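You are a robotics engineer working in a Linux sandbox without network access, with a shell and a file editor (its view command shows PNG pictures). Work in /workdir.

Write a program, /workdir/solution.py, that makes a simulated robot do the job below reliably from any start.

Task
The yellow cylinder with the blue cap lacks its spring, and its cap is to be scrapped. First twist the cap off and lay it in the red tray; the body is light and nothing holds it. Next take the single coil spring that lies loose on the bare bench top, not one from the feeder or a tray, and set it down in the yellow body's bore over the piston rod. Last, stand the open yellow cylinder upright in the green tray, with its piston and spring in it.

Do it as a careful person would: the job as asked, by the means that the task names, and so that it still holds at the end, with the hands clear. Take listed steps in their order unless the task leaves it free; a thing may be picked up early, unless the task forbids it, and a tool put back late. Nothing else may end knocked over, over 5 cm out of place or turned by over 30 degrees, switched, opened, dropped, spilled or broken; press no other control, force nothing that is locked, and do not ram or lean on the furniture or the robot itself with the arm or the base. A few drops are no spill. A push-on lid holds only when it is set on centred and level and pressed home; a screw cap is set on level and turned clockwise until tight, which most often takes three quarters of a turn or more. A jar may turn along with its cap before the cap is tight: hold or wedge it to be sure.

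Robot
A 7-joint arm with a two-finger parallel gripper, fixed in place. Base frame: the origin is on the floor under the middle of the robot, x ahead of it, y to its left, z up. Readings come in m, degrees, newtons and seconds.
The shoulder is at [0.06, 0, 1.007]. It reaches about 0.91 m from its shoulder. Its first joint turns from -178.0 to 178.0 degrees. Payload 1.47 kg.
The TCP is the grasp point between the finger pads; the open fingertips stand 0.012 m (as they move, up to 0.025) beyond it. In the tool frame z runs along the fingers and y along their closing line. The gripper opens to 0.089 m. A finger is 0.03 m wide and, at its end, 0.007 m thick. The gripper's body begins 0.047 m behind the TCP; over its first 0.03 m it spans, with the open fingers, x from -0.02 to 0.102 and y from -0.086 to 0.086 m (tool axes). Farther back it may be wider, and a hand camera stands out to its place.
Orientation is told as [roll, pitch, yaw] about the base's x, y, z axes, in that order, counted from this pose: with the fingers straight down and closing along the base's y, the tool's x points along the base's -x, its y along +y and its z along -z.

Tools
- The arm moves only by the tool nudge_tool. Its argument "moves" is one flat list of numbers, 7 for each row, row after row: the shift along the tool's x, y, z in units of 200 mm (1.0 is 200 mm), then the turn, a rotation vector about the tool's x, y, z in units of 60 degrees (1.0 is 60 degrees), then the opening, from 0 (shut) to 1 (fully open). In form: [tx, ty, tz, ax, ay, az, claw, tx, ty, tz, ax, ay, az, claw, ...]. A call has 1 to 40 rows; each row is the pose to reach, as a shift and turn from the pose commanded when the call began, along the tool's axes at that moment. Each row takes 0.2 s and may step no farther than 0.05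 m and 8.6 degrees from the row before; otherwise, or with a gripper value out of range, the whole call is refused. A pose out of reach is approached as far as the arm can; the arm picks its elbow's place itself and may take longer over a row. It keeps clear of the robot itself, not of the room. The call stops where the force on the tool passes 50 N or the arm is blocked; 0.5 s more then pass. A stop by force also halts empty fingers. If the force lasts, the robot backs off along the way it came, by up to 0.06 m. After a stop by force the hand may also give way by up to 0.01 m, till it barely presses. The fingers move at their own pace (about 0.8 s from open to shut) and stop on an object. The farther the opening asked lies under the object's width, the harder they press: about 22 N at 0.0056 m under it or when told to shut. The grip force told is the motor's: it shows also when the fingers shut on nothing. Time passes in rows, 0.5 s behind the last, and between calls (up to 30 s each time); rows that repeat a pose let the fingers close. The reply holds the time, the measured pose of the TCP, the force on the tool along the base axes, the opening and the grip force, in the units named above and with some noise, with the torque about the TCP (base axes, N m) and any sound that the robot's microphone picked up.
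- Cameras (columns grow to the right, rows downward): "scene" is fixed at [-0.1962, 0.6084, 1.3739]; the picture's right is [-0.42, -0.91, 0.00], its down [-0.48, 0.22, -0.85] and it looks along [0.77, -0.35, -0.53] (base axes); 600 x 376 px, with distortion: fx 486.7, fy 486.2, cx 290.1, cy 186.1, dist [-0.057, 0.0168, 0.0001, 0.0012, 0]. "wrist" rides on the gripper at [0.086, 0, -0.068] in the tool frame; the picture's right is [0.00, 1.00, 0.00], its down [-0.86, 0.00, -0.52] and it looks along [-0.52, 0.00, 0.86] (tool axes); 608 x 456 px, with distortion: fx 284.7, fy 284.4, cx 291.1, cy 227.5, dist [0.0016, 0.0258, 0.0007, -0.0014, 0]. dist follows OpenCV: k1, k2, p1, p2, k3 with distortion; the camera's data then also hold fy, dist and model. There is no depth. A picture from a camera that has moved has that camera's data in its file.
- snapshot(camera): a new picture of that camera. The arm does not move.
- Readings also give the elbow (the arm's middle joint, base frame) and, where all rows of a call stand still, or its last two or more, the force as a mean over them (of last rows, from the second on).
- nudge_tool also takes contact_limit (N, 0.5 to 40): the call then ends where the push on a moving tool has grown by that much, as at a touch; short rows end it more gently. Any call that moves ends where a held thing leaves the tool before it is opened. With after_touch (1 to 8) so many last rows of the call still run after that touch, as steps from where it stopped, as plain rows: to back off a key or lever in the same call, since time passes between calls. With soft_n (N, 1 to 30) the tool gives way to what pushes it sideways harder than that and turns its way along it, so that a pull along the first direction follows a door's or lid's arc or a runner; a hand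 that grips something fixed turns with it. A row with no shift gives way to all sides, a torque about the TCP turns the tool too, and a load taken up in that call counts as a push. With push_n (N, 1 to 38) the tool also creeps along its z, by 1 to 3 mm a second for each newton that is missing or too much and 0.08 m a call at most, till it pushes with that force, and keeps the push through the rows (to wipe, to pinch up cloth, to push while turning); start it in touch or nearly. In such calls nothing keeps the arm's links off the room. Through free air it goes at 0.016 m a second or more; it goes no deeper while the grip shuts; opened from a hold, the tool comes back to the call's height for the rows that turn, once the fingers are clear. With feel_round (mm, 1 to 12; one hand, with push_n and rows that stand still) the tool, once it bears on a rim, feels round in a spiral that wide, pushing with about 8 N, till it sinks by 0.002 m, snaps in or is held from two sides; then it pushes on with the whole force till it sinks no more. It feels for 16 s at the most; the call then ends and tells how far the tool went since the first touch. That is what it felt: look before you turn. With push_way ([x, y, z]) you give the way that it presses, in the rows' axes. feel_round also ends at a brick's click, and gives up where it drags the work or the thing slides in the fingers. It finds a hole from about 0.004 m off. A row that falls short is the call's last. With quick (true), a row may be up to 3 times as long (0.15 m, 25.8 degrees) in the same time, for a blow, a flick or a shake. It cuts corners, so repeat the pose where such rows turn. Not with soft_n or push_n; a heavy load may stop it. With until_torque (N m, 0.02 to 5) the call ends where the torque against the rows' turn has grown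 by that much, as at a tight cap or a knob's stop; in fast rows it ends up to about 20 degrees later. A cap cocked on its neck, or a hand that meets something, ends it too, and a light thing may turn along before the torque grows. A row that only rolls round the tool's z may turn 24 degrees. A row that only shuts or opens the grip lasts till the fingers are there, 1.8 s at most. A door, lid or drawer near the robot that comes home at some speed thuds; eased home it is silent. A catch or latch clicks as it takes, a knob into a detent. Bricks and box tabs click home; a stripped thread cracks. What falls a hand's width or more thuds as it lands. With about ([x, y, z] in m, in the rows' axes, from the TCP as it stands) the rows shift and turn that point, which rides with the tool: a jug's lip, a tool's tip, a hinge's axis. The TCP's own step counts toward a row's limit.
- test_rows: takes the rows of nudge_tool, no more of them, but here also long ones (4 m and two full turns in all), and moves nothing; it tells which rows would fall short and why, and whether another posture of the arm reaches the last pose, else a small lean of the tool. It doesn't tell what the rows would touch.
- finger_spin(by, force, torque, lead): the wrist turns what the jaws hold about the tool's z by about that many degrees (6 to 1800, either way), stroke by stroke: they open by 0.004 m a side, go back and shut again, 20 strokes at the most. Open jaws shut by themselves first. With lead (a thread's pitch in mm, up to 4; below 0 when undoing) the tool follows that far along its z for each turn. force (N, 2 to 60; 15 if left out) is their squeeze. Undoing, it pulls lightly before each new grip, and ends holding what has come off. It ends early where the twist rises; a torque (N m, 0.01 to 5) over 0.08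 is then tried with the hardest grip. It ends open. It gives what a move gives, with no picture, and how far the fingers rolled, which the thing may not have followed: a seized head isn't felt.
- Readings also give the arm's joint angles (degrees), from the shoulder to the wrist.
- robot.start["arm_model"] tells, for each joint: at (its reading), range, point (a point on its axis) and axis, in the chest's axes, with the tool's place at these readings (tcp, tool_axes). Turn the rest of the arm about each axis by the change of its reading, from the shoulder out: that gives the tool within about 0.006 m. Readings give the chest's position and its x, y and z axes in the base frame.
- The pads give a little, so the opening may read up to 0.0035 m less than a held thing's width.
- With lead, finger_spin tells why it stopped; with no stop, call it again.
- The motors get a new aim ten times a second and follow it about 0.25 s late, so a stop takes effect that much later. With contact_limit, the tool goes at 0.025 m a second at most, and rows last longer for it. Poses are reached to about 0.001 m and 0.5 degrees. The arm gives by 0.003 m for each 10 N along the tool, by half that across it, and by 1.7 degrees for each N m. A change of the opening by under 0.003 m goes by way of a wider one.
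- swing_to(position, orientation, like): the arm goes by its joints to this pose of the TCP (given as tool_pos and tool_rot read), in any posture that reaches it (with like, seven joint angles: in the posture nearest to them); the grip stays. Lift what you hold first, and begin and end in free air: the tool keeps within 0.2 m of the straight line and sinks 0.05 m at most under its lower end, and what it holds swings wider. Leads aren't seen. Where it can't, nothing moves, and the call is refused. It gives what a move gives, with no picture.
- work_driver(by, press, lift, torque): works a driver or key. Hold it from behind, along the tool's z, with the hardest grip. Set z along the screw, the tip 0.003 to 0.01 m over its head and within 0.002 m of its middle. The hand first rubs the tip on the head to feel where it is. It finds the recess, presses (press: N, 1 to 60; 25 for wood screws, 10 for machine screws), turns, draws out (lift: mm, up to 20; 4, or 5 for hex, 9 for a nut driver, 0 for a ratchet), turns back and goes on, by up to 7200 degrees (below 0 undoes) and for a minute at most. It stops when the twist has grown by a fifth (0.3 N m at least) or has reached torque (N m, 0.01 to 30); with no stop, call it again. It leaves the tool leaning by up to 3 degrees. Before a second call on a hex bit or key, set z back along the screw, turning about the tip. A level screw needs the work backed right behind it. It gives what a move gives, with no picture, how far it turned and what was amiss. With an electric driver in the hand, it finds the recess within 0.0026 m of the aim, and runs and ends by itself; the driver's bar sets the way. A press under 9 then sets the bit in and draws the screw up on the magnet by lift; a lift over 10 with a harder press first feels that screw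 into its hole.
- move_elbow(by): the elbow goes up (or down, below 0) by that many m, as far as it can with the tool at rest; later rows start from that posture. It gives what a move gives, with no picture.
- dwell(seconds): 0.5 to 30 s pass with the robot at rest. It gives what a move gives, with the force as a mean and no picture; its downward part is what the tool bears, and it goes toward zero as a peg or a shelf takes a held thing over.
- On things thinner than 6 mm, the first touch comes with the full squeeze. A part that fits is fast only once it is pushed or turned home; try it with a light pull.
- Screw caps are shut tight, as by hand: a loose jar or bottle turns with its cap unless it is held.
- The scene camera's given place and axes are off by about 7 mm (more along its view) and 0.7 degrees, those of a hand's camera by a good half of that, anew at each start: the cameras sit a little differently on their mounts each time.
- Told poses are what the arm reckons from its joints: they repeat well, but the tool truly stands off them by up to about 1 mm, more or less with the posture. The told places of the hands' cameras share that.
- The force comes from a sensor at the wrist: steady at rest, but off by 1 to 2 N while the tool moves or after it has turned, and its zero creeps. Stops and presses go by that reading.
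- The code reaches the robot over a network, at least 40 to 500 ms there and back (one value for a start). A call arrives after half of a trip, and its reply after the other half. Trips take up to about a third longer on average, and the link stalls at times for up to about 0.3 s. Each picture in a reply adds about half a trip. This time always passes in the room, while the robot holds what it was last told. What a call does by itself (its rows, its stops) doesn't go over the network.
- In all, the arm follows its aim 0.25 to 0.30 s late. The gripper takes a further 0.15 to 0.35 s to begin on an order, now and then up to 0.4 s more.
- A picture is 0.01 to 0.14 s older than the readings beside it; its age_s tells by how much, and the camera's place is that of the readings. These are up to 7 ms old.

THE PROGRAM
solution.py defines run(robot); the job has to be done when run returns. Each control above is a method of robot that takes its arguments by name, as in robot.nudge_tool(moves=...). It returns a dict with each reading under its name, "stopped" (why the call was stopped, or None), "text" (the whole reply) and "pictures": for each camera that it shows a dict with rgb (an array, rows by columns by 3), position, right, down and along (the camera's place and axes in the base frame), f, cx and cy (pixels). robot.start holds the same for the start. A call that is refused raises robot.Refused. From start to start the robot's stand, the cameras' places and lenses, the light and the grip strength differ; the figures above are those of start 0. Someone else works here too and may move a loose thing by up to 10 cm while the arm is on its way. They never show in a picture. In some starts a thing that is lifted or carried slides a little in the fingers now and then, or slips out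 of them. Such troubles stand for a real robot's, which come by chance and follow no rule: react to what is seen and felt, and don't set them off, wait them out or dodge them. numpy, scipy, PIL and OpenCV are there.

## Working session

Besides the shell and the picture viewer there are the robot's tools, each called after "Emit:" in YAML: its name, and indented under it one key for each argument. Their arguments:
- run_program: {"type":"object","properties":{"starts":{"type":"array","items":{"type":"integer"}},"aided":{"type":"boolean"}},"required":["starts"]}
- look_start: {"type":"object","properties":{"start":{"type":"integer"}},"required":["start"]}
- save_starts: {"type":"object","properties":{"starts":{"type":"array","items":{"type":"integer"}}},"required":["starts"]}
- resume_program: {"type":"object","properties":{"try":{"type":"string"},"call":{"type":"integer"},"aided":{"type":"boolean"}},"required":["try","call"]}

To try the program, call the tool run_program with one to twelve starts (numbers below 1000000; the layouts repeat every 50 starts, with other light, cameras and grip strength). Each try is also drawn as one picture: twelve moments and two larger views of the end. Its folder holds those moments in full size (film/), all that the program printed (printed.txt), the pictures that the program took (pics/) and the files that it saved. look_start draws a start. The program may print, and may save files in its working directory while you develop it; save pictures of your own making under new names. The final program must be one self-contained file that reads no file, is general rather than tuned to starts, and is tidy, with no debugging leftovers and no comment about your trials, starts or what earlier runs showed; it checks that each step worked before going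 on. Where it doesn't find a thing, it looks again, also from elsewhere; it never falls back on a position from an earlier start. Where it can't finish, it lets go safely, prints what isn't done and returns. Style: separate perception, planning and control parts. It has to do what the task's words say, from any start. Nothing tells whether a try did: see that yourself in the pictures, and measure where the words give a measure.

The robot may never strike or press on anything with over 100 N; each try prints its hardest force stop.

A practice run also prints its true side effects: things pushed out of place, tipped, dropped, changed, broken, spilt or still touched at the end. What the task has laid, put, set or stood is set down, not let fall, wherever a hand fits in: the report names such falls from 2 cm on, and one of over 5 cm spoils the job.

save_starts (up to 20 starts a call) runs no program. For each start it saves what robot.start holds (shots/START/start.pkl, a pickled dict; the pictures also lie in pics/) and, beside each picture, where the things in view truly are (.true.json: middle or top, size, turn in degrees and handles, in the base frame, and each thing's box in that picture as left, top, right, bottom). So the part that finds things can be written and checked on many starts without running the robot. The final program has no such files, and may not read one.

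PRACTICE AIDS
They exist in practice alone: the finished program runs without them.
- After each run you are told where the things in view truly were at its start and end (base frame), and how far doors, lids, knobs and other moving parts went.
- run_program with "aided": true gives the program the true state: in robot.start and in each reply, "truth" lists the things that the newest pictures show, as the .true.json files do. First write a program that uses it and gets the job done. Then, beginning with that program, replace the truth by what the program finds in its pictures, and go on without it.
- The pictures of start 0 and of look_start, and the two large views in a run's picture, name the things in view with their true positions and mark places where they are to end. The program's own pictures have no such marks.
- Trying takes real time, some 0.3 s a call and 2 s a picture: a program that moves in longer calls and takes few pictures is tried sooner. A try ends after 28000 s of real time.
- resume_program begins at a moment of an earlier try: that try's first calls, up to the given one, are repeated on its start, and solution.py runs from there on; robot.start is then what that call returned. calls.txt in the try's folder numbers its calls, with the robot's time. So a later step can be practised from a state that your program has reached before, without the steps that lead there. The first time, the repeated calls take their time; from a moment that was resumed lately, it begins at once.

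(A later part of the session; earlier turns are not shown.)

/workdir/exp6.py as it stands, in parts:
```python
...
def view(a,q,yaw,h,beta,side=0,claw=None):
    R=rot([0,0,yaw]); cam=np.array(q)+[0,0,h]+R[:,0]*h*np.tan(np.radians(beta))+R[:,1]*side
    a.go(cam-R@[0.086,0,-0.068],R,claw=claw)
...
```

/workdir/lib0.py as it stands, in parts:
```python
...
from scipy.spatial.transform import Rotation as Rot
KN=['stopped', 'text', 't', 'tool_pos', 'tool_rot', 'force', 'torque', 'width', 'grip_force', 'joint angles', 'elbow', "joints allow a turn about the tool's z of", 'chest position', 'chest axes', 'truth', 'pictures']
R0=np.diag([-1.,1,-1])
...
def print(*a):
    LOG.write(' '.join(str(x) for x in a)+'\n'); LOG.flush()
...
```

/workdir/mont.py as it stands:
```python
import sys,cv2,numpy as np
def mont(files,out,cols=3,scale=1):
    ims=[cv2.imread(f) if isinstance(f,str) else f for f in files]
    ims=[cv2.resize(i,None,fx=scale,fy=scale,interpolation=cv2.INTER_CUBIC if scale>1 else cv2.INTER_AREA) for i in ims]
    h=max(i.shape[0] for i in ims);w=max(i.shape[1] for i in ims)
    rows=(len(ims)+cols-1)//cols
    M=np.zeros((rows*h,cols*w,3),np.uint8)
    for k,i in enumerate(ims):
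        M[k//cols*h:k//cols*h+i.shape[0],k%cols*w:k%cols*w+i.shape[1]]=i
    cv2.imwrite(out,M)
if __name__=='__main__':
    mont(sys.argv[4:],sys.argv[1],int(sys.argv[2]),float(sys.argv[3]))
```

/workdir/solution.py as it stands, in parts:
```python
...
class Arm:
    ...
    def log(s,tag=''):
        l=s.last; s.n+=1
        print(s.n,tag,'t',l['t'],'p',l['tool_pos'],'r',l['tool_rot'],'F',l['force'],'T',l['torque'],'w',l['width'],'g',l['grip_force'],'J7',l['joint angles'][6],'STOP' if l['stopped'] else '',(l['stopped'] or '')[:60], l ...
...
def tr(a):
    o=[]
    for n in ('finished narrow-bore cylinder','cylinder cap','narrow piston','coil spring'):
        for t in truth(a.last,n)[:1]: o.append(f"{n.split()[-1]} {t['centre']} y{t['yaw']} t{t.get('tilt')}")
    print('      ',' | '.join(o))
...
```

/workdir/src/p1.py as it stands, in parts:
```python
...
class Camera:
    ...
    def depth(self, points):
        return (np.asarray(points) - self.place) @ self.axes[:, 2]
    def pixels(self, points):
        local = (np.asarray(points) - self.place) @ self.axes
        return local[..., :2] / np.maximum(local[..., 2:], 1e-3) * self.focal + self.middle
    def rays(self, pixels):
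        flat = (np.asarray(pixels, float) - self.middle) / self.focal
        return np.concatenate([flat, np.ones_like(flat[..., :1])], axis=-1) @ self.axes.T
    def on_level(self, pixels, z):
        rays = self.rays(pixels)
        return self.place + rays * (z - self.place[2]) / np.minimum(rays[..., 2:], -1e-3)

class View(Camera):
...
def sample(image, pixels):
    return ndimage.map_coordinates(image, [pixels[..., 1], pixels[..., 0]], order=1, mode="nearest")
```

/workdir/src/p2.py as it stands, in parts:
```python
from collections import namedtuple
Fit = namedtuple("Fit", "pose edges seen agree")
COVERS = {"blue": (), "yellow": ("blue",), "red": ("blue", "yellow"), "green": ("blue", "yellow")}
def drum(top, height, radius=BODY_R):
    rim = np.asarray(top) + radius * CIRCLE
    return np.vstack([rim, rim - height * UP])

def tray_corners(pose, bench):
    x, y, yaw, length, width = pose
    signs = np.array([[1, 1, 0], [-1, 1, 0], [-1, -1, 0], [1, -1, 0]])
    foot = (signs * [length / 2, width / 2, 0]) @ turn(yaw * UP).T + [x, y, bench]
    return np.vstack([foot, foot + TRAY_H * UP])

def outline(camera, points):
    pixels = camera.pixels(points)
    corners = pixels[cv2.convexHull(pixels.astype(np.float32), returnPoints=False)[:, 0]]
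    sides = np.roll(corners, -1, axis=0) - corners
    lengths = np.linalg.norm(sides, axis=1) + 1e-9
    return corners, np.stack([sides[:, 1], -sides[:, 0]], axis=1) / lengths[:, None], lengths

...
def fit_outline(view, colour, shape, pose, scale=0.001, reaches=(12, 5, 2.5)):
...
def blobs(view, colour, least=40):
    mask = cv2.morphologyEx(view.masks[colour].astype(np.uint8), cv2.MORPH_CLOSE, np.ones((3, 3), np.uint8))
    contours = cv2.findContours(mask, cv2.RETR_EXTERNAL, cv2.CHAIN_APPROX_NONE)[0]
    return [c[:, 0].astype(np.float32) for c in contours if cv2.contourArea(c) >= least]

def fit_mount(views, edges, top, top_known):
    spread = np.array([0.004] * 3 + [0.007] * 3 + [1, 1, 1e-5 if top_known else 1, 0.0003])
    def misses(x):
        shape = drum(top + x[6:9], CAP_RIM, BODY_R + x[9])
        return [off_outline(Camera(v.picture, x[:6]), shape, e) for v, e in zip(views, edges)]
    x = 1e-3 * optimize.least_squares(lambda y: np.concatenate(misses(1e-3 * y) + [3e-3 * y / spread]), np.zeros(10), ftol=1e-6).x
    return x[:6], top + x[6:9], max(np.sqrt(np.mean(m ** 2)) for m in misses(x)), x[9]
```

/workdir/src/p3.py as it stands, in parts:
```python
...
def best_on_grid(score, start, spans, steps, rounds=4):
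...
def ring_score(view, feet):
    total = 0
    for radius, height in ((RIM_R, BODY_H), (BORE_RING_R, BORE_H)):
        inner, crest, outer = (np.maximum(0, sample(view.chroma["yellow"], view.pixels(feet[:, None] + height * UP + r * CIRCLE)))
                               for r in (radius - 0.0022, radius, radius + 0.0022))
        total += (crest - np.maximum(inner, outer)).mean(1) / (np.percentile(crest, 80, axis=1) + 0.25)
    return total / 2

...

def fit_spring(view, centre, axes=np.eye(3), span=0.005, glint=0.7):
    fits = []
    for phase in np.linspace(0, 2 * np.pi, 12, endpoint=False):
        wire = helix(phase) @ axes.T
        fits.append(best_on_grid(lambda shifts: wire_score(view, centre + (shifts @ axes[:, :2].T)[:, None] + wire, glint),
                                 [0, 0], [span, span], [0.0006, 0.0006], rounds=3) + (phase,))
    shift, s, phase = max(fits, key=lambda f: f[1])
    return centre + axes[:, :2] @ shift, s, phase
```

View /workdir/v/c.png

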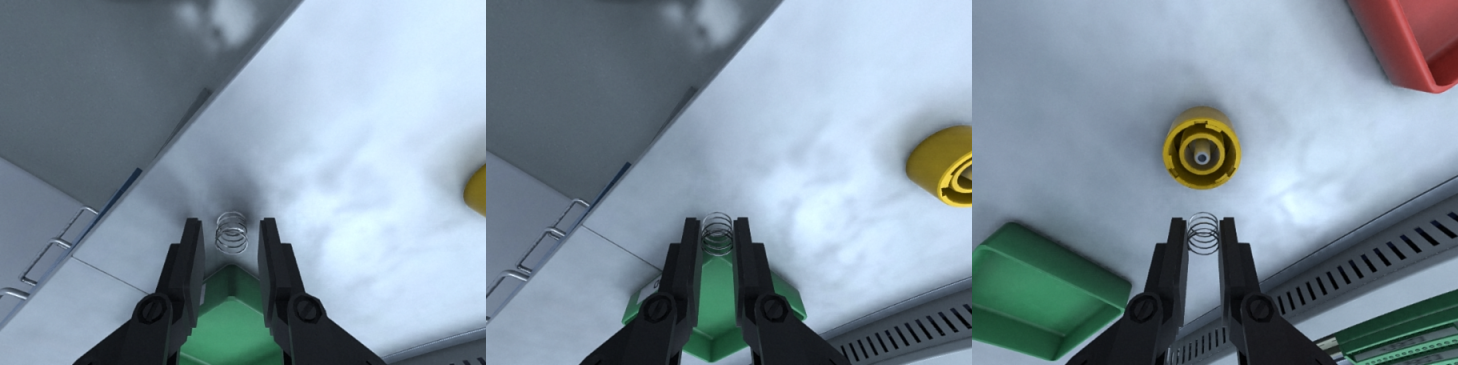

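```bash
cd /workdir && cat > src/p4.py <<'E'
def region(view, points, grow=0):
    mask = np.zeros(view.grey.shape, np.uint8)
    corners = np.clip(outline(view, points)[0], -5000, 5000)
    cv2.fillConvexPoly(mask, np.round(corners * 16).astype(np.int32), 1, shift=4)
    return ndimage.binary_dilation(mask, iterations=grow) if grow else mask > 0

def find_capped(view):
    found = []
    for blob in blobs(view, "blue"):
        middle, radius = cv2.minEnclosingCircle(blob)
        top = view.place + view.rays(middle) * view.focal[0] * BODY_R / (radius + 0.5)
        fit = fit_outline(view, "blue", lambda p: drum(p, CAP_RIM), top, reaches=(6, 3, 2))
        if fit is None or fit.seen < 0.6 or fit.agree < 0.7:
            continue
        whole = drum(fit.pose, CAP_RIM + BODY_H)
        side = region(view, whole) & ~region(view, drum(fit.pose, CAP_RIM), 1) & ~view.dark
        around = region(view, whole, 6) & ~region(view, whole, 3)
        if side.sum() < 25: continue
        found.append((view.masks["yellow"][side].mean() - view.coloured[around].mean(), fit))
    return sorted(found, key=lambda f: -f[0])

def find_trays(view, colour, bench):
    out = []
    for blob in blobs(view, colour, 600):
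        ground = view.on_level(cv2.convexHull(blob)[:, 0], bench + 0.7 * TRAY_H)[:, :2].astype(np.float32)
        (x, y), (length, width), angle = cv2.minAreaRect(ground)
        if not 0.06 < min(length, width) <= max(length, width) < 0.25: continue
        fit = fit_outline(view, colour, lambda p: tray_corners(p, bench), [x, y, np.radians(angle), length, width], scale=np.array([1, 1, 10, 1, 1]) * 1e-3)
        if fit is None: continue
        inner = region(view, tray_corners(fit.pose, bench)) & view.inside & ~view.dark
        fill = np.any([view.masks[c] for c in (colour,) + COVERS[colour]], axis=0)[inner].mean()
        out.append((fit, fill))
    return out
E
cat > t7.py <<'E'
import pickle,sys,time,json
for f in '1234': exec(open(f'src/p{f}.py').read())
np.set_printoptions(precision=0,suppress=True,linewidth=200)
for n in range(50):
    s=pickle.load(open(f'shots/{n}/start.pkl','rb')); o=[]
    tr={c:json.load(open(f'shots/{n}/pics/000_{c}.true.json')) for c in ('wrist','scene')}
    al=[t for c in tr for t in (tr[c]['things'] if isinstance(tr[c],dict) else tr[c]) if t['name']=='cylinder cap']
    c=np.array(min(al,key=lambda t:np.linalg.norm(t['centre'][:2]))['centre'])+[0,0,0.005] if al else np.zeros(3)
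    for cam in ('wrist','scene'):
        t=time.time(); f=find_capped(View(s['pictures'][cam]))
        o.append(cam[0]+' '+' '.join(f"{(x.pose-c)*1000}{sc:.2f}" for sc,x in f[:3]))
    print(n,' | '.join(o))
E
python3 t7.py
cat > t8.py <<'E'
import pickle,sys,time,json
for f in '1234': exec(open(f'src/p{f}.py').read())
np.set_printoptions(precision=0,suppress=True,linewidth=200)
M=pickle.load(open('mounts.pkl','rb'))
B='finished narrow-bore cylinder'
for n in (2,5,9):
    D=pickle.load(open(f'runs/017_start{n}/data.pkl','rb'))
    for d in D:
        if d['tag'] in ('over','overred','capdone','springfar','overgreen','done'):
            v=View(d['pic'],M[n]); trays=[np.array(t['centre']) for t in d['truth'] if t['name']=='parts tray']
            o=[]
            for col in ('red','green'):
                for f,fill in find_trays(v,col,0.79):
                    c=min(trays,key=lambda c:np.linalg.norm(c[:2]-f.pose[:2]))
                    o.append(f"{col[0]}{(f.pose[:2]-c[:2])*1000}{f.pose[3:]*1000} {np.degrees(f.pose[2]):.0f} s{f.seen:.2f} a{f.agree:.2f} f{fill:.2f}")
            print(n,d['tag'],' | '.join(o))
np.set_printoptions(precision=2)
for n in (1,2,4,5,6,7,8,9):
    D=pickle.load(open(f'runs/017_start{n}/data.pkl','rb')); o=[]
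    for d in D:
        if d['tag'] in ('springfar','springnear','seated','bodyhover','done'):
            v=View(d['pic'],M[n]); c=np.array([t for t in d['truth'] if t['name']==B][0]['centre']); c[2]=0.79+0.003*(d['tag']=='done')
            p,s=best_on_grid(lambda P:ring_score(v,P),c,[.006,.006,0],[.001,.001,1])
            ring=sample(v.rgb.min(2),v.pixels(p+0.0234*UP+WIRE_R*CIRCLE)); ref=np.median(sample(v.rgb.max(2),v.pixels(p+BORE_H*UP+BORE_RING_R*CIRCLE)))
            o.append(f"{d['tag']}{np.sort(ring.reshape(8,6).mean(1))[[1,4]]/ref}")
    print(n,' '.join(o))
E
python3 t8.py
```

```text
0 w [  7.   5. -11.]0.73 | s [ 39. -19. -33.]0.83 [128. 333. -36.]0.00 [1076. -234. -322.]-0.03
1 w  | s [-32.  30. -28.]0.85 [ 133.  349. -453.]0.00
2 w [ 19.  -0. -14.]0.84 | s [ -4.  41. -45.]0.73 [ 474.   68. -138.]0.00 [ 505.  488. -720.]0.00
3 w [ 13.  -1. -13.]0.64 | s [  4.  45. -49.]0.75 [ 486.   61. -120.]0.00 [108. 419. -90.]0.00
4 w [ 17.  -7. -18.]0.82 | s [-20.  42. -63.]0.86 [ 279.  466. -600.]0.00 [ 444.  253. -354.]-0.09
5 w [ 27.  11. -24.]0.72 | s [ 13. -37. -37.]0.80 [ 763. -676. -547.]0.00
6 w [ 6. 14. -9.]0.86 | s [-25.   1. -17.]0.77 [ 84. 349. -34.]0.00
7 w [568. 411. 790.]0.81 | s [522. 449. 769.]0.79 [629. 796. 750.]0.00
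8 w [ 12.   3. -15.]0.70 [156. 411. -81.]0.00 | s [ -3.  36. -33.]0.69 [ 503.  436. -718.]0.00 [ 99. 396. -60.]0.00
9 w [570. 485. 805.]0.79 | s [511. 543. 799.]0.81 [987. 997. 909.]0.00 [592. 778. 839.]-0.02
10 w [ 21.  -1. -22.]0.73 [ 264.  469. -164.]-0.01 | s [-22.  28. -40.]0.77 [ 415.  457. -688.]0.00 [ 77. 371. -56.]0.00
11 w [ 10.   9. -14.]0.66 | s [  0.  49. -55.]0.75 [103. 423. -93.]0.00 [490. 534.  32.]-0.01
12 w [-2.  6. -4.]0.56 [811.  12. -27.]0.00 | s [-25.  51. -47.]0.83 [ 285.  544. -537.]0.00 [  26.  602. -183.]-0.13
13 w [537. 423. 796.]0.85 | s [512. 400. 798.]0.77
14 w [ 31.  -3. -19.]0.88 | s [-16.  -3. -38.]0.65
15 w [560. 481. 789.]0.82 | s [539. 458. 792.]0.87 [1325.   75.  520.]-0.00
16 w [ 31.   3. -22.]0.80 [1037.  -67. -222.]-0.20 | s [-22.  38. -52.]0.91 [ 403.  587. -545.]0.00 [ 83. 382. -72.]-0.12
17 w [ 10.   8. -11.]0.66 [842.   6. -42.]0.00 | s [ 15.  -3. -42.]0.67 [103. 345. -56.]0.00 [ 918. -103.  -75.]0.00
18 w [453. 446. 783.]0.70 | s [423. 421. 780.]0.65 [1086. -120.  128.]0.00
19 w [ 23.   3. -15.]0.86 | s [  7. -16. -46.]0.89 [ 636. -643. -511.]0.00
20 w [ 8. 10. -9.]0.76 | s [ 33.  -5. -54.]0.51 [131. 346. -70.]0.00 [1000. -163. -494.]0.00
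21 w [ 13.   9. -23.]0.84 | s [  5. -23. -39.]0.84 [ 489. -625. -509.]0.00
22 w [  6.   3. -10.]0.76 | s [ 14. -11. -32.]0.54 [ 969. -436. -734.]0.00 [ 833. -277. -409.]-0.01
23 w [ 34.  -2. -23.]0.89 | s [-15. -10. -42.]0.87 [ 411. -572. -547.]0.00
24 w [ 2.  3. -4.]0.78 [ 795.   22. -207.]0.00 | s [ -4.  47. -38.]0.86 [ 437.  562. -553.]0.00 [105. 390. -54.]-0.11
25 w [ 16.   5. -20.]0.72 [136. 380. -63.]0.00 | s [ 16. -26. -32.]0.87 [ 728. -342. -223.]-0.02
26 w [ 13.   6. -13.]0.75 | s [  8. -25. -21.]0.68 [ 625. -535. -605.]0.00
27 w [ 14.   7. -29.]0.59 [128. 375. -66.]0.00 | s [-13.  40. -26.]0.81 [ 475.  195. -206.]-0.06 [ 88. 395. -49.]-0.12
28 w  | s [418. 456. 776.]0.90 [711. 968. 324.]0.00 [ 420. 1172.  554.]-0.14
29 w [496. 465. 803.]0.88 | s [528. 449. 776.]0.66 [620. 799. 766.]0.00 [1357.  240.  851.]-0.35
30 w [ 21.  11. -19.]0.82 | s [  6.  -9. -37.]0.44 [ 522. -404. -716.]0.00
31 w [479. 483. 800.]0.85 | s [429. 519. 789.]0.84 [530. 873. 770.]-0.13
32 w  | s [-30.  44. -50.]0.80 [ 72. 398. -73.]-0.11
33 w [458. 426. 800.]0.86 | s [467. 399. 796.]0.66 [1308.  125.  433.]-0.01
34 w [528. 453. 801.]0.82 | s [458. 473. 781.]0.77 [599. 600. 235.]0.00 [ 174. 1376.  147.]0.00
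35 w [  8.   8. -20.]0.63 | s [-43.  10. -49.]0.83
36 w  | s [520. 471. 784.]0.74
37 w [1170.  718.  567.]0.00 | s [467. 386. 788.]0.86 [1376.   92.  509.]-0.02
38 w [ 31.  -0. -14.]0.82 | s [-21.  -7. -48.]0.49
39 w [483. 471. 792.]0.82 | s [459. 465. 785.]0.69 [1086.  -92.  139.]0.00
40 w [ 10.   5. -14.]0.67 [144. 403. -71.]0.00 | s [ 19.   1. -36.]0.76 [ 878. -265. -388.]-0.02
41 w [ 6.  4. -2.]0.82 [ 705.   65. -189.]0.00 | s [-31.   1. -27.]0.52 [ 74. 349. -50.]0.00
42 w [23.  2. -8.]0.83 | s [ -2.  47. -36.]0.82 [104. 387. -46.]-0.02
43 w [ 22.   1. -17.]0.84 | s [-12. -12. -16.]0.51 [ 428. -424. -687.]0.00
44 w [ 23.   5. -24.]0.84 | s [  7.  50. -37.]0.72 [ 584.  527. -687.]0.00 [110. 409. -60.]0.00
45 w [1165.  783.  589.]0.00 | s [508. 424. 781.]0.65 [606. 773. 757.]0.00 [1027.  879.  851.]0.00
46 w  | s [ -9.  20. -25.]0.71 [ 273.  296. -645.]0.00 [ 98. 359. -39.]0.00
47 w [ 39.  -7. -32.]0.77 | s [ -9.  40. -44.]0.75 [ 472.   57. -117.]0.00 [ 93. 398. -72.]0.00
48 w [13.  6. -7.]0.84 [ 277.  552. -157.]-0.11 | s [  8. -41. -25.]0.84 [ 542. -659. -490.]0.00
49 w [530. 444. 802.]0.81 | s [448. 434. 775.]0.81
2 over r[-23.  26.][185. 108.] 134 s0.43 a0.92 f0.98 | g[324. 133.][174. 129.] 46 s0.33 a0.60 f0.55 | g[1. 0.][110. 116.] 45 s0.92 a0.96 f0.97
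2 overred r[0. 1.][108. 118.] 45 s0.88 a0.92 f0.98
2 capdone r[0. 1.][108. 119.] 45 s0.91 a0.94 f0.98
2 springfar g[283.  90.][ 50. 130.] 46 s0.60 a0.41 f0.81 | g[0. 0.][109. 116.] 45 s0.86 a0.96 f0.97
2 overgreen g[-1.  0.][108. 119.] 45 s0.82 a0.88 f0.96
2 done g[-0.  0.][109. 119.] 45 s0.76 a0.97 f0.97
5 over r[505. -87.][94. 48.] 16 s0.32 a0.62 f0.71 | g[309. 117.][131. 129.] 45 s0.43 a0.56 f0.64 | g[-0.  0.][109. 114.] 45 s0.98 a0.97 f0.97
5 overred r[-1.  0.][108. 119.] 45 s0.87 a0.91 f0.98
5 capdone r[-1.  0.][108. 118.] 45 s0.92 a0.94 f0.98
5 springfar g[313. 121.][141. 130.] 45 s0.56 a0.36 f0.69 | g[-0.  0.][109. 115.] 45 s0.93 a0.95 f0.97
5 overgreen g[-1.  1.][108. 119.] 45 s0.82 a0.84 f0.96
5 done g[-1.  0.][109. 119.] 45 s0.72 a0.97 f0.97
9 over r[-0.  0.][109. 117.] 45 s0.52 a0.98 f0.99 | g[299. 107.][105. 129.] 46 s0.31 a0.79 f0.72 | g[ 0. -1.][109. 116.] 45 s0.96 a0.95 f0.97
9 overred r[1. 1.][106. 116.] 45 s0.87 a0.83 f0.98
9 capdone r[-0.  1.][108. 119.] 45 s0.91 a0.95 f0.98
9 springfar r[0. 1.][109. 120.] 45 s0.42 a0.97 f0.98 | g[297. 101.][ 85. 130.] 45 s0.49 a0.50 f0.80 | g[ 1. -2.][109. 116.] 45 s0.84 a0.97 f0.97
9 overgreen g[1. 0.][106. 117.] 45 s0.84 a0.84 f0.95
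9 done g[-1.  0.][109. 119.] 45 s0.96 a0.98 f0.97
1 springfar[0.06 0.11] springnear[0.09 0.15] seated[0.42 0.48] bodyhover[0.43 0.57] done[0.37 0.47]
2 springfar[0.06 0.09] springnear[0.07 0.15] seated[0.32 0.44] bodyhover[0.39 0.57] done[0.3  0.47]
4 springfar[0.08 0.1 ] springnear[0.08 0.14] seated[0.4  0.46] bodyhover[0.43 0.56] done[0.37 0.53]
5 springfar[0.11 0.14] springnear[0.11 0.17] seated[0.36 0.41] bodyhover[0.38 0.57] done[0.33 0.5 ]
6 springfar[0.08 0.09] springnear[0.09 0.15] seated[0.44 0.54] bodyhover[0.49 0.61] done[0.29 0.51]
7 springfar[0.1  0.13] springnear[0.1  0.12] seated[0.46 0.5 ] bodyhover[0.49 0.61] done[0.32 0.44]
8 springfar[0.1  0.12] springnear[0.07 0.14] seated[0.44 0.48] bodyhover[0.48 0.53] done[0.32 0.55]
9 springfar[0.07 0.1 ] springnear[0.06 0.14] seated[0.37 0.52] bodyhover[0.42 0.58] done[0.34 0.42]
```

```bash
cd /workdir && cat > t9.py <<'E'
import pickle,sys,time,json,glob
for f in '1234': exec(open(f'src/p{f}.py').read())
from mont import mont
M=pickle.load(open('mounts.pkl','rb'))
D=pickle.load(open('runs/017_start6/data.pkl','rb'))
vs=[View(d['pic'],M[6]) for d in D if d['tag'] in ('over','cal','springfar','spring')]
c=np.array([t for t in D[0]['truth'] if t['name'].startswith('finished')][0]['centre'])
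n=np.array([1,1,0])/2**.5; a=np.array([1,-1,0])/2**.5
S=np.arange(-0.12,0.32,0.001); Z=np.arange(0.76,0.92,0.001)
out=[]
for L in (np.arange(-0.06,0.06,0.002),):
    P=c*[1,1,0]+S[None,:,None,None]*n+Z[::-1,None,None,None]*UP+L[None,None,:,None]*a
    st=[]
    for v in vs:
        px=v.pixels(P); g=sample(v.grey,px); ok=(sample((v.inside&~v.coloured).astype('f4'),px)>0.9)&(v.depth(P)>0.02)&(px[...,1]<400)&(px[...,0]>0)&(px[...,0]<607)&(px[...,1]>0)
        g=np.where(ok,g,np.nan); st.append(np.nanmedian(g,axis=2))
    for s in st[:6]: out.append(cv2.resize(np.nan_to_num(np.clip(s*200,0,255)).astype(np.uint8),None,fx=1.6,fy=1.6)[...,None].repeat(3,2))
for o in out:
    cv2.line(o,(0,int(129*1.6)),(o.shape[1],int(129*1.6)),(0,0,255),1); cv2.line(o,(0,int(89*1.6)),(o.shape[1],int(89*1.6)),(0,255,0),1)
mont(out,'v/c.png',2,1)
J=np.array([pickle.load(open(f'shots/{n}/start.pkl','rb'))['joint angles'] for n in range(50)])
P=np.array([pickle.load(open(f'shots/{n}/start.pkl','rb'))['tool_pos'] for n in range(50)])
np.set_printoptions(precision=2,suppress=True,linewidth=200)
for i in np.argsort(np.abs(J[:,2]))[-8:]: print(i,J[i],P[i])
print(J.min(0),J.max(0),P.min(0),P.max(0))
s=pickle.load(open('shots/0/start.pkl','rb')); print(s['arm_model']); print(s.keys())
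print(sorted(glob.glob('runs/014_start0/pics/*'))[-6:])
E
python3 t9.py 2>&1 | grep -v -i warn; grep -h -o "left the tool.*\|the held.*" runs/*/log.txt runs/*/calls.txt | head -3; head -c 600 runs/017_start1/calls.txt; ls runs/017_start1 runs/017_start1/pics | head -20
```

```text
  g=np.where(ok,g,np.nan); st.append(np.nanmedian(g,axis=2))
29 [  67.5  -39.1  -37.8  126.3  -22.8   86.8 -142.1] [0.38 0.08 1.07]
46 [  51.7  -18.6  -37.9  123.4  -11.9   71.9 -161. ] [0.46 0.06 1.02]
1 [  56.4  -18.   -38.1  124.7  -11.7   70.1 -156.3] [0.45 0.1  1.01]
36 [  75.5  -47.1  -43.3  120.6  -30.4   96.5 -140.9] [0.39 0.04 1.09]
33 [  80.4  -48.1  -44.5  118.5  -32.    98.4 -138.2] [0.39 0.04 1.1 ]
28 [  65.9  -52.4  -47.2  127.3  -35.5   93.5 -149.9] [ 0.39 -0.04  1.05]
37 [  82.7  -42.3  -62.9  118.8  -37.1   84.9 -148.8] [ 0.47 -0.01  1.02]
45 [-106.1  -51.3   73.2  103.8   48.6   94.   142.7] [ 0.53 -0.01  1.03]
[-106.1  -52.4  -62.9   91.2  -37.1   69.3 -161. ] [ 91.9   6.5  73.2 127.3  48.6  98.4 142.7] [ 0.04 -0.04  1.01] [0.53 0.51 1.11]
{'at': [50.22, -20.97, -11.17, 117.65, -4.01, 83.01, -139.71], 'range': [[-175.0, 175.0], [-116.0, 118.0], [-175.0, 175.0], [-3.0, 181.0], [-175.0, 175.0], [-95.0, 178.0], [-175.0, 175.0]], 'point': [[0.06, 0.0, 0.0], [0.06, 0.0, 0.0], [-0.0071, -0.0806, 0.2736], [0.0315, -0.0501, 0.292], [0.3016, 0.1715, 0.3268], [0.3016, 0.1715, 0.3268], [0.3596, 0.2206, 0.2298]], 'axis': [[0.0, 0.0, 1.0], [-0.7685, 0.6399, 0.0], [-0.229, -0.275, 0.9338], [-0.6382, 0.7668, 0.0693], [0.7574, 0.6414, -0.1224], [-0.6463, 0.7631, -0.0002], [-0.0004, -0.0006, -1.0]], 'slides': [False, False, False, False, False, False, False], 'tcp': [0.3595, 0.2205, 0.08], 'tool_axes': [[-1.0, 0.0005, 0.0004], [0.0005, 1.0, -0.0006], [-0.0004, -0.0006, -1.0]]}
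dict_keys(['stopped', 'text', 't', 'tool_pos', 'tool_rot', 'force', 'torque', 'width', 'grip_force', 'joint angles', 'elbow', 'chest position', 'chest axes', 'pictures', 'arm_model'])
['runs/014_start0/pics/112_wrist.json', 'runs/014_start0/pics/112_wrist.png', 'runs/014_start0/pics/114_wrist.json', 'runs/014_start0/pics/114_wrist.png', 'runs/014_start0/pics/116_wrist.json', 'runs/014_start0/pics/116_wrist.png']
the held thing left the tool; the commande  ['stopped in row 6']
the held thing left the tool; the commande  ['stopped in row 7']
the held thing left the tool; the commande  ['stopped in row 1']
1 2.5 s nudge_tool
2 2.6 s snapshot
3 4.4 s nudge_tool
4 4.5 s snapshot
5 5.6 s nudge_tool
6 5.7 s snapshot
7 7.8 s nudge_tool
8 7.9 s snapshot
9 10.0 s nudge_tool
10 10.1 s snapshot
11 12.4 s nudge_tool
12 12.5 s snapshot
13 13.9 s nudge_tool
14 14.0 s snapshot
15 14.9 s nudge_tool
16 15.0 s snapshot
17 15.8 s nudge_tool
18 18.0 s nudge_tool
19 19.6 s nudge_tool
20 24.7 s nudge_tool
21 26.9 s nudge_tool
22 27.7 s nudge_tool
23 28.6 s nudge_tool
24 30.2 s nudge_tool
25 30.3 s snapshot
26 31.4 s nudge_tool
27 33.2 s nudge_tool
28 33.3 s snapshot
29 34.9 s nudge_tool
30 35.0 s snapshot
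31 36.6 sruns/017_start1:
calls.txt
data.pkl
film
film.png
log.txt
pics
printed.txt
solution.py

runs/017_start1/pics:
000_scene.json
000_scene.png
000_wrist.json
000_wrist.png
002_wrist.json
002_wrist.png
004_wrist.json
004_wrist.png
007_wrist.json
```

View /workdir/v/c.png

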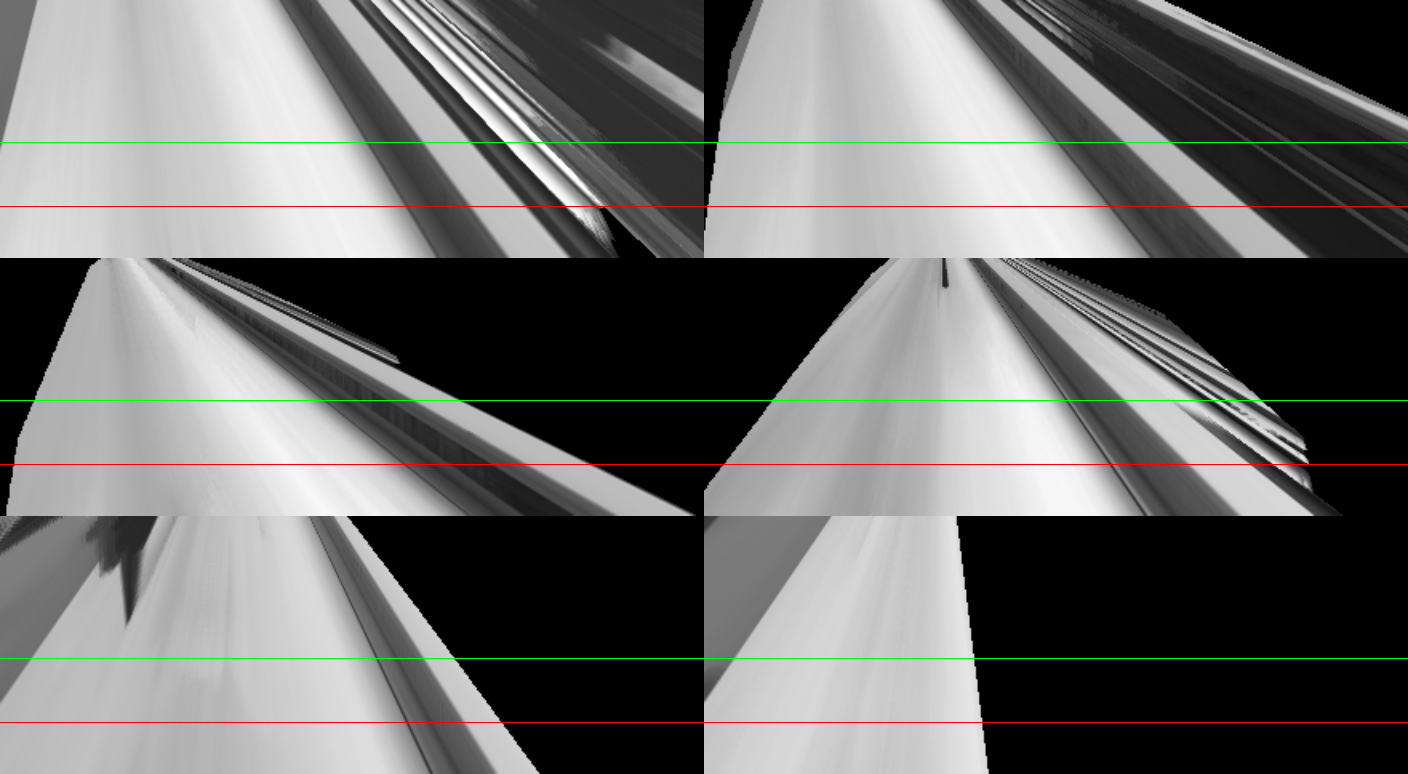

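```bash
cd /workdir && cat > main.py <<'E'
"""Rework a cylinder: scrap its cap, fit the loose spring, stand it in the green tray.

Perception turns pictures into poses. Control moves the arm and the gripper. Planning looks,
does the next step that is still open, and checks it. Lengths are in metres and points in the
base frame unless said otherwise.
"""
from collections import namedtuple
from functools import cached_property

import cv2
import numpy as np
from scipy import ndimage, optimize
from scipy.spatial.transform import Rotation

# The parts. Heights count from the part's foot.
BODY_R, BODY_H = 0.020, 0.025
RIM_R = 0.0185                       # middle of the body's outer wall
BORE_WALL_R, BORE_H = 0.0105, 0.0217  # middle and top of the wall round the bore
CAP_RIM, CAP_H = 0.004, 0.010        # only the cap's rim stands above the body
SPRING_R, SPRING_H = 0.00865, 0.017
WIRE_R = 0.00815
SEATED_TOP = 0.0234                  # top coil of a spring that sits in the bore
TRAY_H, TRAY_FLOOR = 0.025, 0.003

# The hand.
FULL_OPENING = 0.089
FINGERTIP = 0.025                    # how far nearly shut fingertips stand beyond the TCP
CAMERA_BACK = 0.068                  # how far the wrist camera stands behind the TCP

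UP = np.array([0.0, 0.0, 1.0])
NOTHING = np.zeros(3)
ANGLES = np.linspace(0, 2 * np.pi, 48, endpoint=False)
CIRCLE = np.stack([np.cos(ANGLES), np.sin(ANGLES), 0 * ANGLES], axis=1)


class Setback(Exception):
    """A step went wrong in a way that a new look and another attempt may mend."""


class Unfinished(Exception):
    """The job cannot be finished."""


def turn(vector):
    return Rotation.from_rotvec(vector).as_matrix()


def at_height(point, z):
    return np.array([point[0], point[1], z])


def apart(a, b):
    """Distance between two points as seen from above."""
    return float(np.hypot(a[0] - b[0], a[1] - b[1]))


# ---------------------------------------------------------------------------------------------
# Perception
# ---------------------------------------------------------------------------------------------

COLOUR_LEVELS = {"blue": 0.40, "yellow": 0.25, "red": 0.28, "green": 0.16}
HIDDEN_BY = {"blue": (), "yellow": ("blue",), "red": ("blue", "yellow"), "green": ("blue", "yellow")}

Fit = namedtuple("Fit", "pose edges seen agree")
Thing = namedtuple("Thing", "place detail", defaults=[None])


class Camera:
    """Pinhole geometry of one picture; mount is a shift and a turn that correct its given pose."""

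    def __init__(self, picture, mount):
        self.picture = picture
        self.focal = np.array([picture["f"], picture.get("fy", picture["f"])])
        self.middle = np.array([picture["cx"], picture["cy"]])
        axes = np.array([picture["right"], picture["down"], picture["along"]], float).T
        self.place = np.array(picture["position"], float) + axes @ mount[:3]
        self.axes = axes @ turn(mount[3:])

    def pixels(self, points):
        local = (points - self.place) @ self.axes
        return local[..., :2] / np.maximum(local[..., 2:], 1e-3) * self.focal + self.middle

    def rays(self, pixels):
        flat = (np.asarray(pixels, float) - self.middle) / self.focal
        return np.concatenate([flat, np.ones_like(flat[..., :1])], axis=-1) @ self.axes.T

    def on_level(self, pixels, z):
        rays = self.rays(pixels)
        return self.place + rays * (z - self.place[2]) / np.minimum(rays[..., 2:], -1e-3)


class View(Camera):
    """An undistorted, white-balanced picture with the maps that the finders work on."""

    def __init__(self, picture, mount):
        super().__init__(picture, mount)
        rgb = np.asarray(picture["rgb"], np.float32)
        rows, columns = rgb.shape[:2]
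        lens = np.diag([*self.focal, 1.0])
        lens[:2, 2] = self.middle
        distortion = np.array(picture.get("dist", np.zeros(5)), float)
        x, y = cv2.initUndistortRectifyMap(lens, distortion, None, lens, (columns, rows), cv2.CV_32FC1)
        rgb = np.maximum(cv2.remap(rgb, x, y, cv2.INTER_CUBIC, borderMode=cv2.BORDER_REPLICATE), 0)
        self.inside = ndimage.binary_erosion((x > 0) & (x < columns - 1) & (y > 0) & (y < rows - 1), iterations=2)

        top = rgb.max(2)
        pale = (top - rgb.min(2) < 0.4 * top) & (top < 250)
        pale &= top >= np.median(top[pale])
        self.rgb = rgb / np.median(rgb[pale], axis=0)
        self.grey = self.rgb.mean(2)

        r, g, b = cv2.split(cv2.GaussianBlur(self.rgb, (0, 0), 0.7))
        top = np.maximum(np.maximum(r, g), b)
        self.chroma = {"blue": b - (r + g) / 2, "yellow": (r + g) / 2 - b,
                       "red": r - (g + b) / 2, "green": g - (r + b) / 2}
        excess = {"blue": b - np.maximum(r, g), "yellow": np.minimum(r, g) - b - np.abs(r - g) / 2,
                  "red": r - np.maximum(g, b) - np.abs(g - b) / 2, "green": g - np.maximum(r, b)}
        self.masks = {name: excess[name] > level * (top + 0.05) for name, level in COLOUR_LEVELS.items()}
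        self.coloured = self.any_of(COLOUR_LEVELS)
        self.dark = ndimage.binary_opening((top < 0.42) & ~self.coloured, iterations=2)

    def any_of(self, colours):
        return np.any([np.zeros_like(self.inside)] + [self.masks[name] for name in colours], axis=0)

    def at(self, image, points):
        """Values of a map where these points appear."""
        return sample(image, self.pixels(points))

    @cached_property
    def bends(self):
        """Second derivatives (xx, xy, yy) of the fine detail: wires show in them, plain edges hardly."""
        level = np.clip(90 * np.log(self.grey / 0.15 + 1), 0, 255)
        detail = (level - cv2.medianBlur(level.astype(np.uint8), 9)) / 90
        return [ndimage.gaussian_filter(detail, 0.8, order=order) for order in ((0, 2), (1, 1), (2, 0))]

    @cached_property
    def plain(self):
        """Pixels well clear of coloured things, of the fingers and of the picture's border."""
        return ~ndimage.binary_dilation(self.coloured | self.dark | ~self.inside, iterations=3)

    @cached_property
    def texture(self):
        """Amount of fine detail, as a multiple of the camera's grain on a smooth surface."""
        xx, xy, yy = self.bends
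        amount = cv2.GaussianBlur(np.sqrt(np.hypot(xx - yy, 2 * xy)), (0, 0), 2)
        return amount / max(np.percentile(amount[self.plain], 40), 0.04)

    @cached_property
    def bare(self):
        """Pixels that look like bare bench top."""
        return self.plain & (self.texture < 1.5) & (self.grey > 0.55)


def sample(image, pixels):
    image = image.astype(np.float32, copy=False)
    return ndimage.map_coordinates(image, [pixels[..., 1], pixels[..., 0]], order=1, mode="nearest")


def blobs(view, colour, least):
    """Contours of the patches of a colour that cover at least so many pixels."""
    mask = cv2.morphologyEx(view.masks[colour].astype(np.uint8), cv2.MORPH_CLOSE, np.ones((3, 3), np.uint8))
    contours = cv2.findContours(mask, cv2.RETR_EXTERNAL, cv2.CHAIN_APPROX_NONE)[0]
    return [contour[:, 0].astype(np.float32) for contour in contours if cv2.contourArea(contour) >= least]


def nearest(things, guess, reach):
    things = [thing for thing in things if apart(thing.place, guess) < reach]
    return min(things, key=lambda thing: apart(thing.place, guess), default=None)


def best_on_grid(score, span, step, rounds):
    """The shift in a plane that scores best, from a grid that is made finer round by round."""
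    shift, count = np.zeros(2), round(span / step)
    for _ in range(rounds):
        line = np.arange(-count, count + 1) * step
        shifts = shift + np.stack(np.meshgrid(line, line), axis=-1).reshape(-1, 2)
        scores = score(shifts)
        shift, count, step = shifts[np.argmax(scores)], 2, step / 2
    return shift, scores.max()


# Outlines: convex shapes are given as points, and fitted to the borders of a colour.

def drum(top, height, radius=BODY_R):
    rim = top + radius * CIRCLE
    return np.vstack([rim, rim - height * UP])


def tray_corners(pose, bench):
    x, y, yaw, length, width = pose
    signs = np.array([[1, 1, 0], [-1, 1, 0], [-1, -1, 0], [1, -1, 0]])
    foot = (signs * [length / 2, width / 2, 0]) @ turn(yaw * UP).T + [x, y, bench]
    return np.vstack([foot, foot + TRAY_H * UP])


def outline(camera, points):
    """Corners, outward normals and side lengths of the shape's outline in the picture."""
    pixels = camera.pixels(points)
    corners = pixels[cv2.convexHull(pixels.astype(np.float32), returnPoints=False)[:, 0]]
    sides = np.roll(corners, -1, axis=0) - corners
    lengths = np.linalg.norm(sides, axis=1) + 1e-9
    return corners, np.stack([sides[:, 1], -sides[:, 0]], axis=1) / lengths[:, None], lengths


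def off_outline(camera, points, pixels):
    """How far these pixels lie outside the shape's outline."""
    corners, normals, _ = outline(camera, points)
    return (pixels @ normals.T - (corners * normals).sum(1)).max(1)


def region(view, points, margin=0):
    mask = np.zeros(view.grey.shape, np.uint8)
    corners = np.clip(outline(view, points)[0], -5000, 5000)
    cv2.fillConvexPoly(mask, np.round(corners * 16).astype(np.int32), 1, shift=4)
    return ndimage.binary_dilation(mask, iterations=margin) if margin else mask > 0


def find_edges(view, colour, points, reach, count=90):
    """Look across the outline at count places for the colour's border, up to reach pixels off.

    Gives the border pixels found, and at how many of the places nothing hid the outline.
    """
    corners, normals, lengths = outline(view, points)
    ends = np.cumsum(lengths)
    along = (np.arange(count) + 0.5) * ends[-1] / count
    side = np.searchsorted(ends, along)
    normals = normals[side]
    spots = corners[side] + (along - ends[side] + lengths[side])[:, None] * normals[:, ::-1] * [-1, 1]
    steps = np.arange(-reach - 0.5, reach + 0.6, 0.5)

    def across(image, offset):
        return sample(image, spots[:, None] + (steps[:, None] + offset) * normals[:, None])

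    fall = across(view.chroma[colour], -1) - across(view.chroma[colour], 1)
    border = (across(view.masks[colour], -2.5) > 0.5) & (across(view.masks[colour], 2.5) < 0.5)
    rows, best = np.arange(count), 1 + np.argmax((fall * border)[:, 1:-1], axis=1)
    before, peak, after = fall[rows, best - 1], fall[rows, best], fall[rows, best + 1]
    between = np.clip((before - after) / (2 * np.minimum(before + after - 2 * peak, -1e-6)), -1, 1)
    edges = spots + (steps[best] + 0.5 * between)[:, None] * normals

    hidden = view.dark | ~view.inside | view.any_of(HIDDEN_BY[colour])
    clear = sample(hidden, spots + 3 * normals) < 0.1
    found = clear & (sample(hidden, edges + 3 * normals) < 0.1) & border[rows, best] & (peak > 0.04)
    return edges[found], int(clear.sum()), count


def fit_outline(view, colour, shape, pose, unit=0.001, reaches=(12, 5, 2.5)):
    """Adjust pose till shape(pose) matches a patch of the colour; None where there is none."""
    pose = np.array(pose, float)
    for reach in reaches:
        edges, clear, count = find_edges(view, colour, shape(pose), reach)
        if len(edges) < 12:
            return None

        def misses(change):
            return np.append(off_outline(view, shape(pose + change * unit), edges), 0.02 * change)

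        pose = pose + unit * optimize.least_squares(
            misses, np.zeros(len(pose)), loss="cauchy", f_scale=reach / 5, max_nfev=25, ftol=1e-4).x
    close = np.abs(off_outline(view, shape(pose), edges)) < 1.5
    return Fit(pose, edges[close], seen=clear / count, agree=close.sum() / clear)


# The cap. Its place is the middle of its top.

def caps_in(view, level=None):
    """Blue discs of the cap's size. Without the level of their top, the size gives the range."""
    for blob in blobs(view, "blue", 40):
        middle, radius = cv2.minEnclosingCircle(blob)
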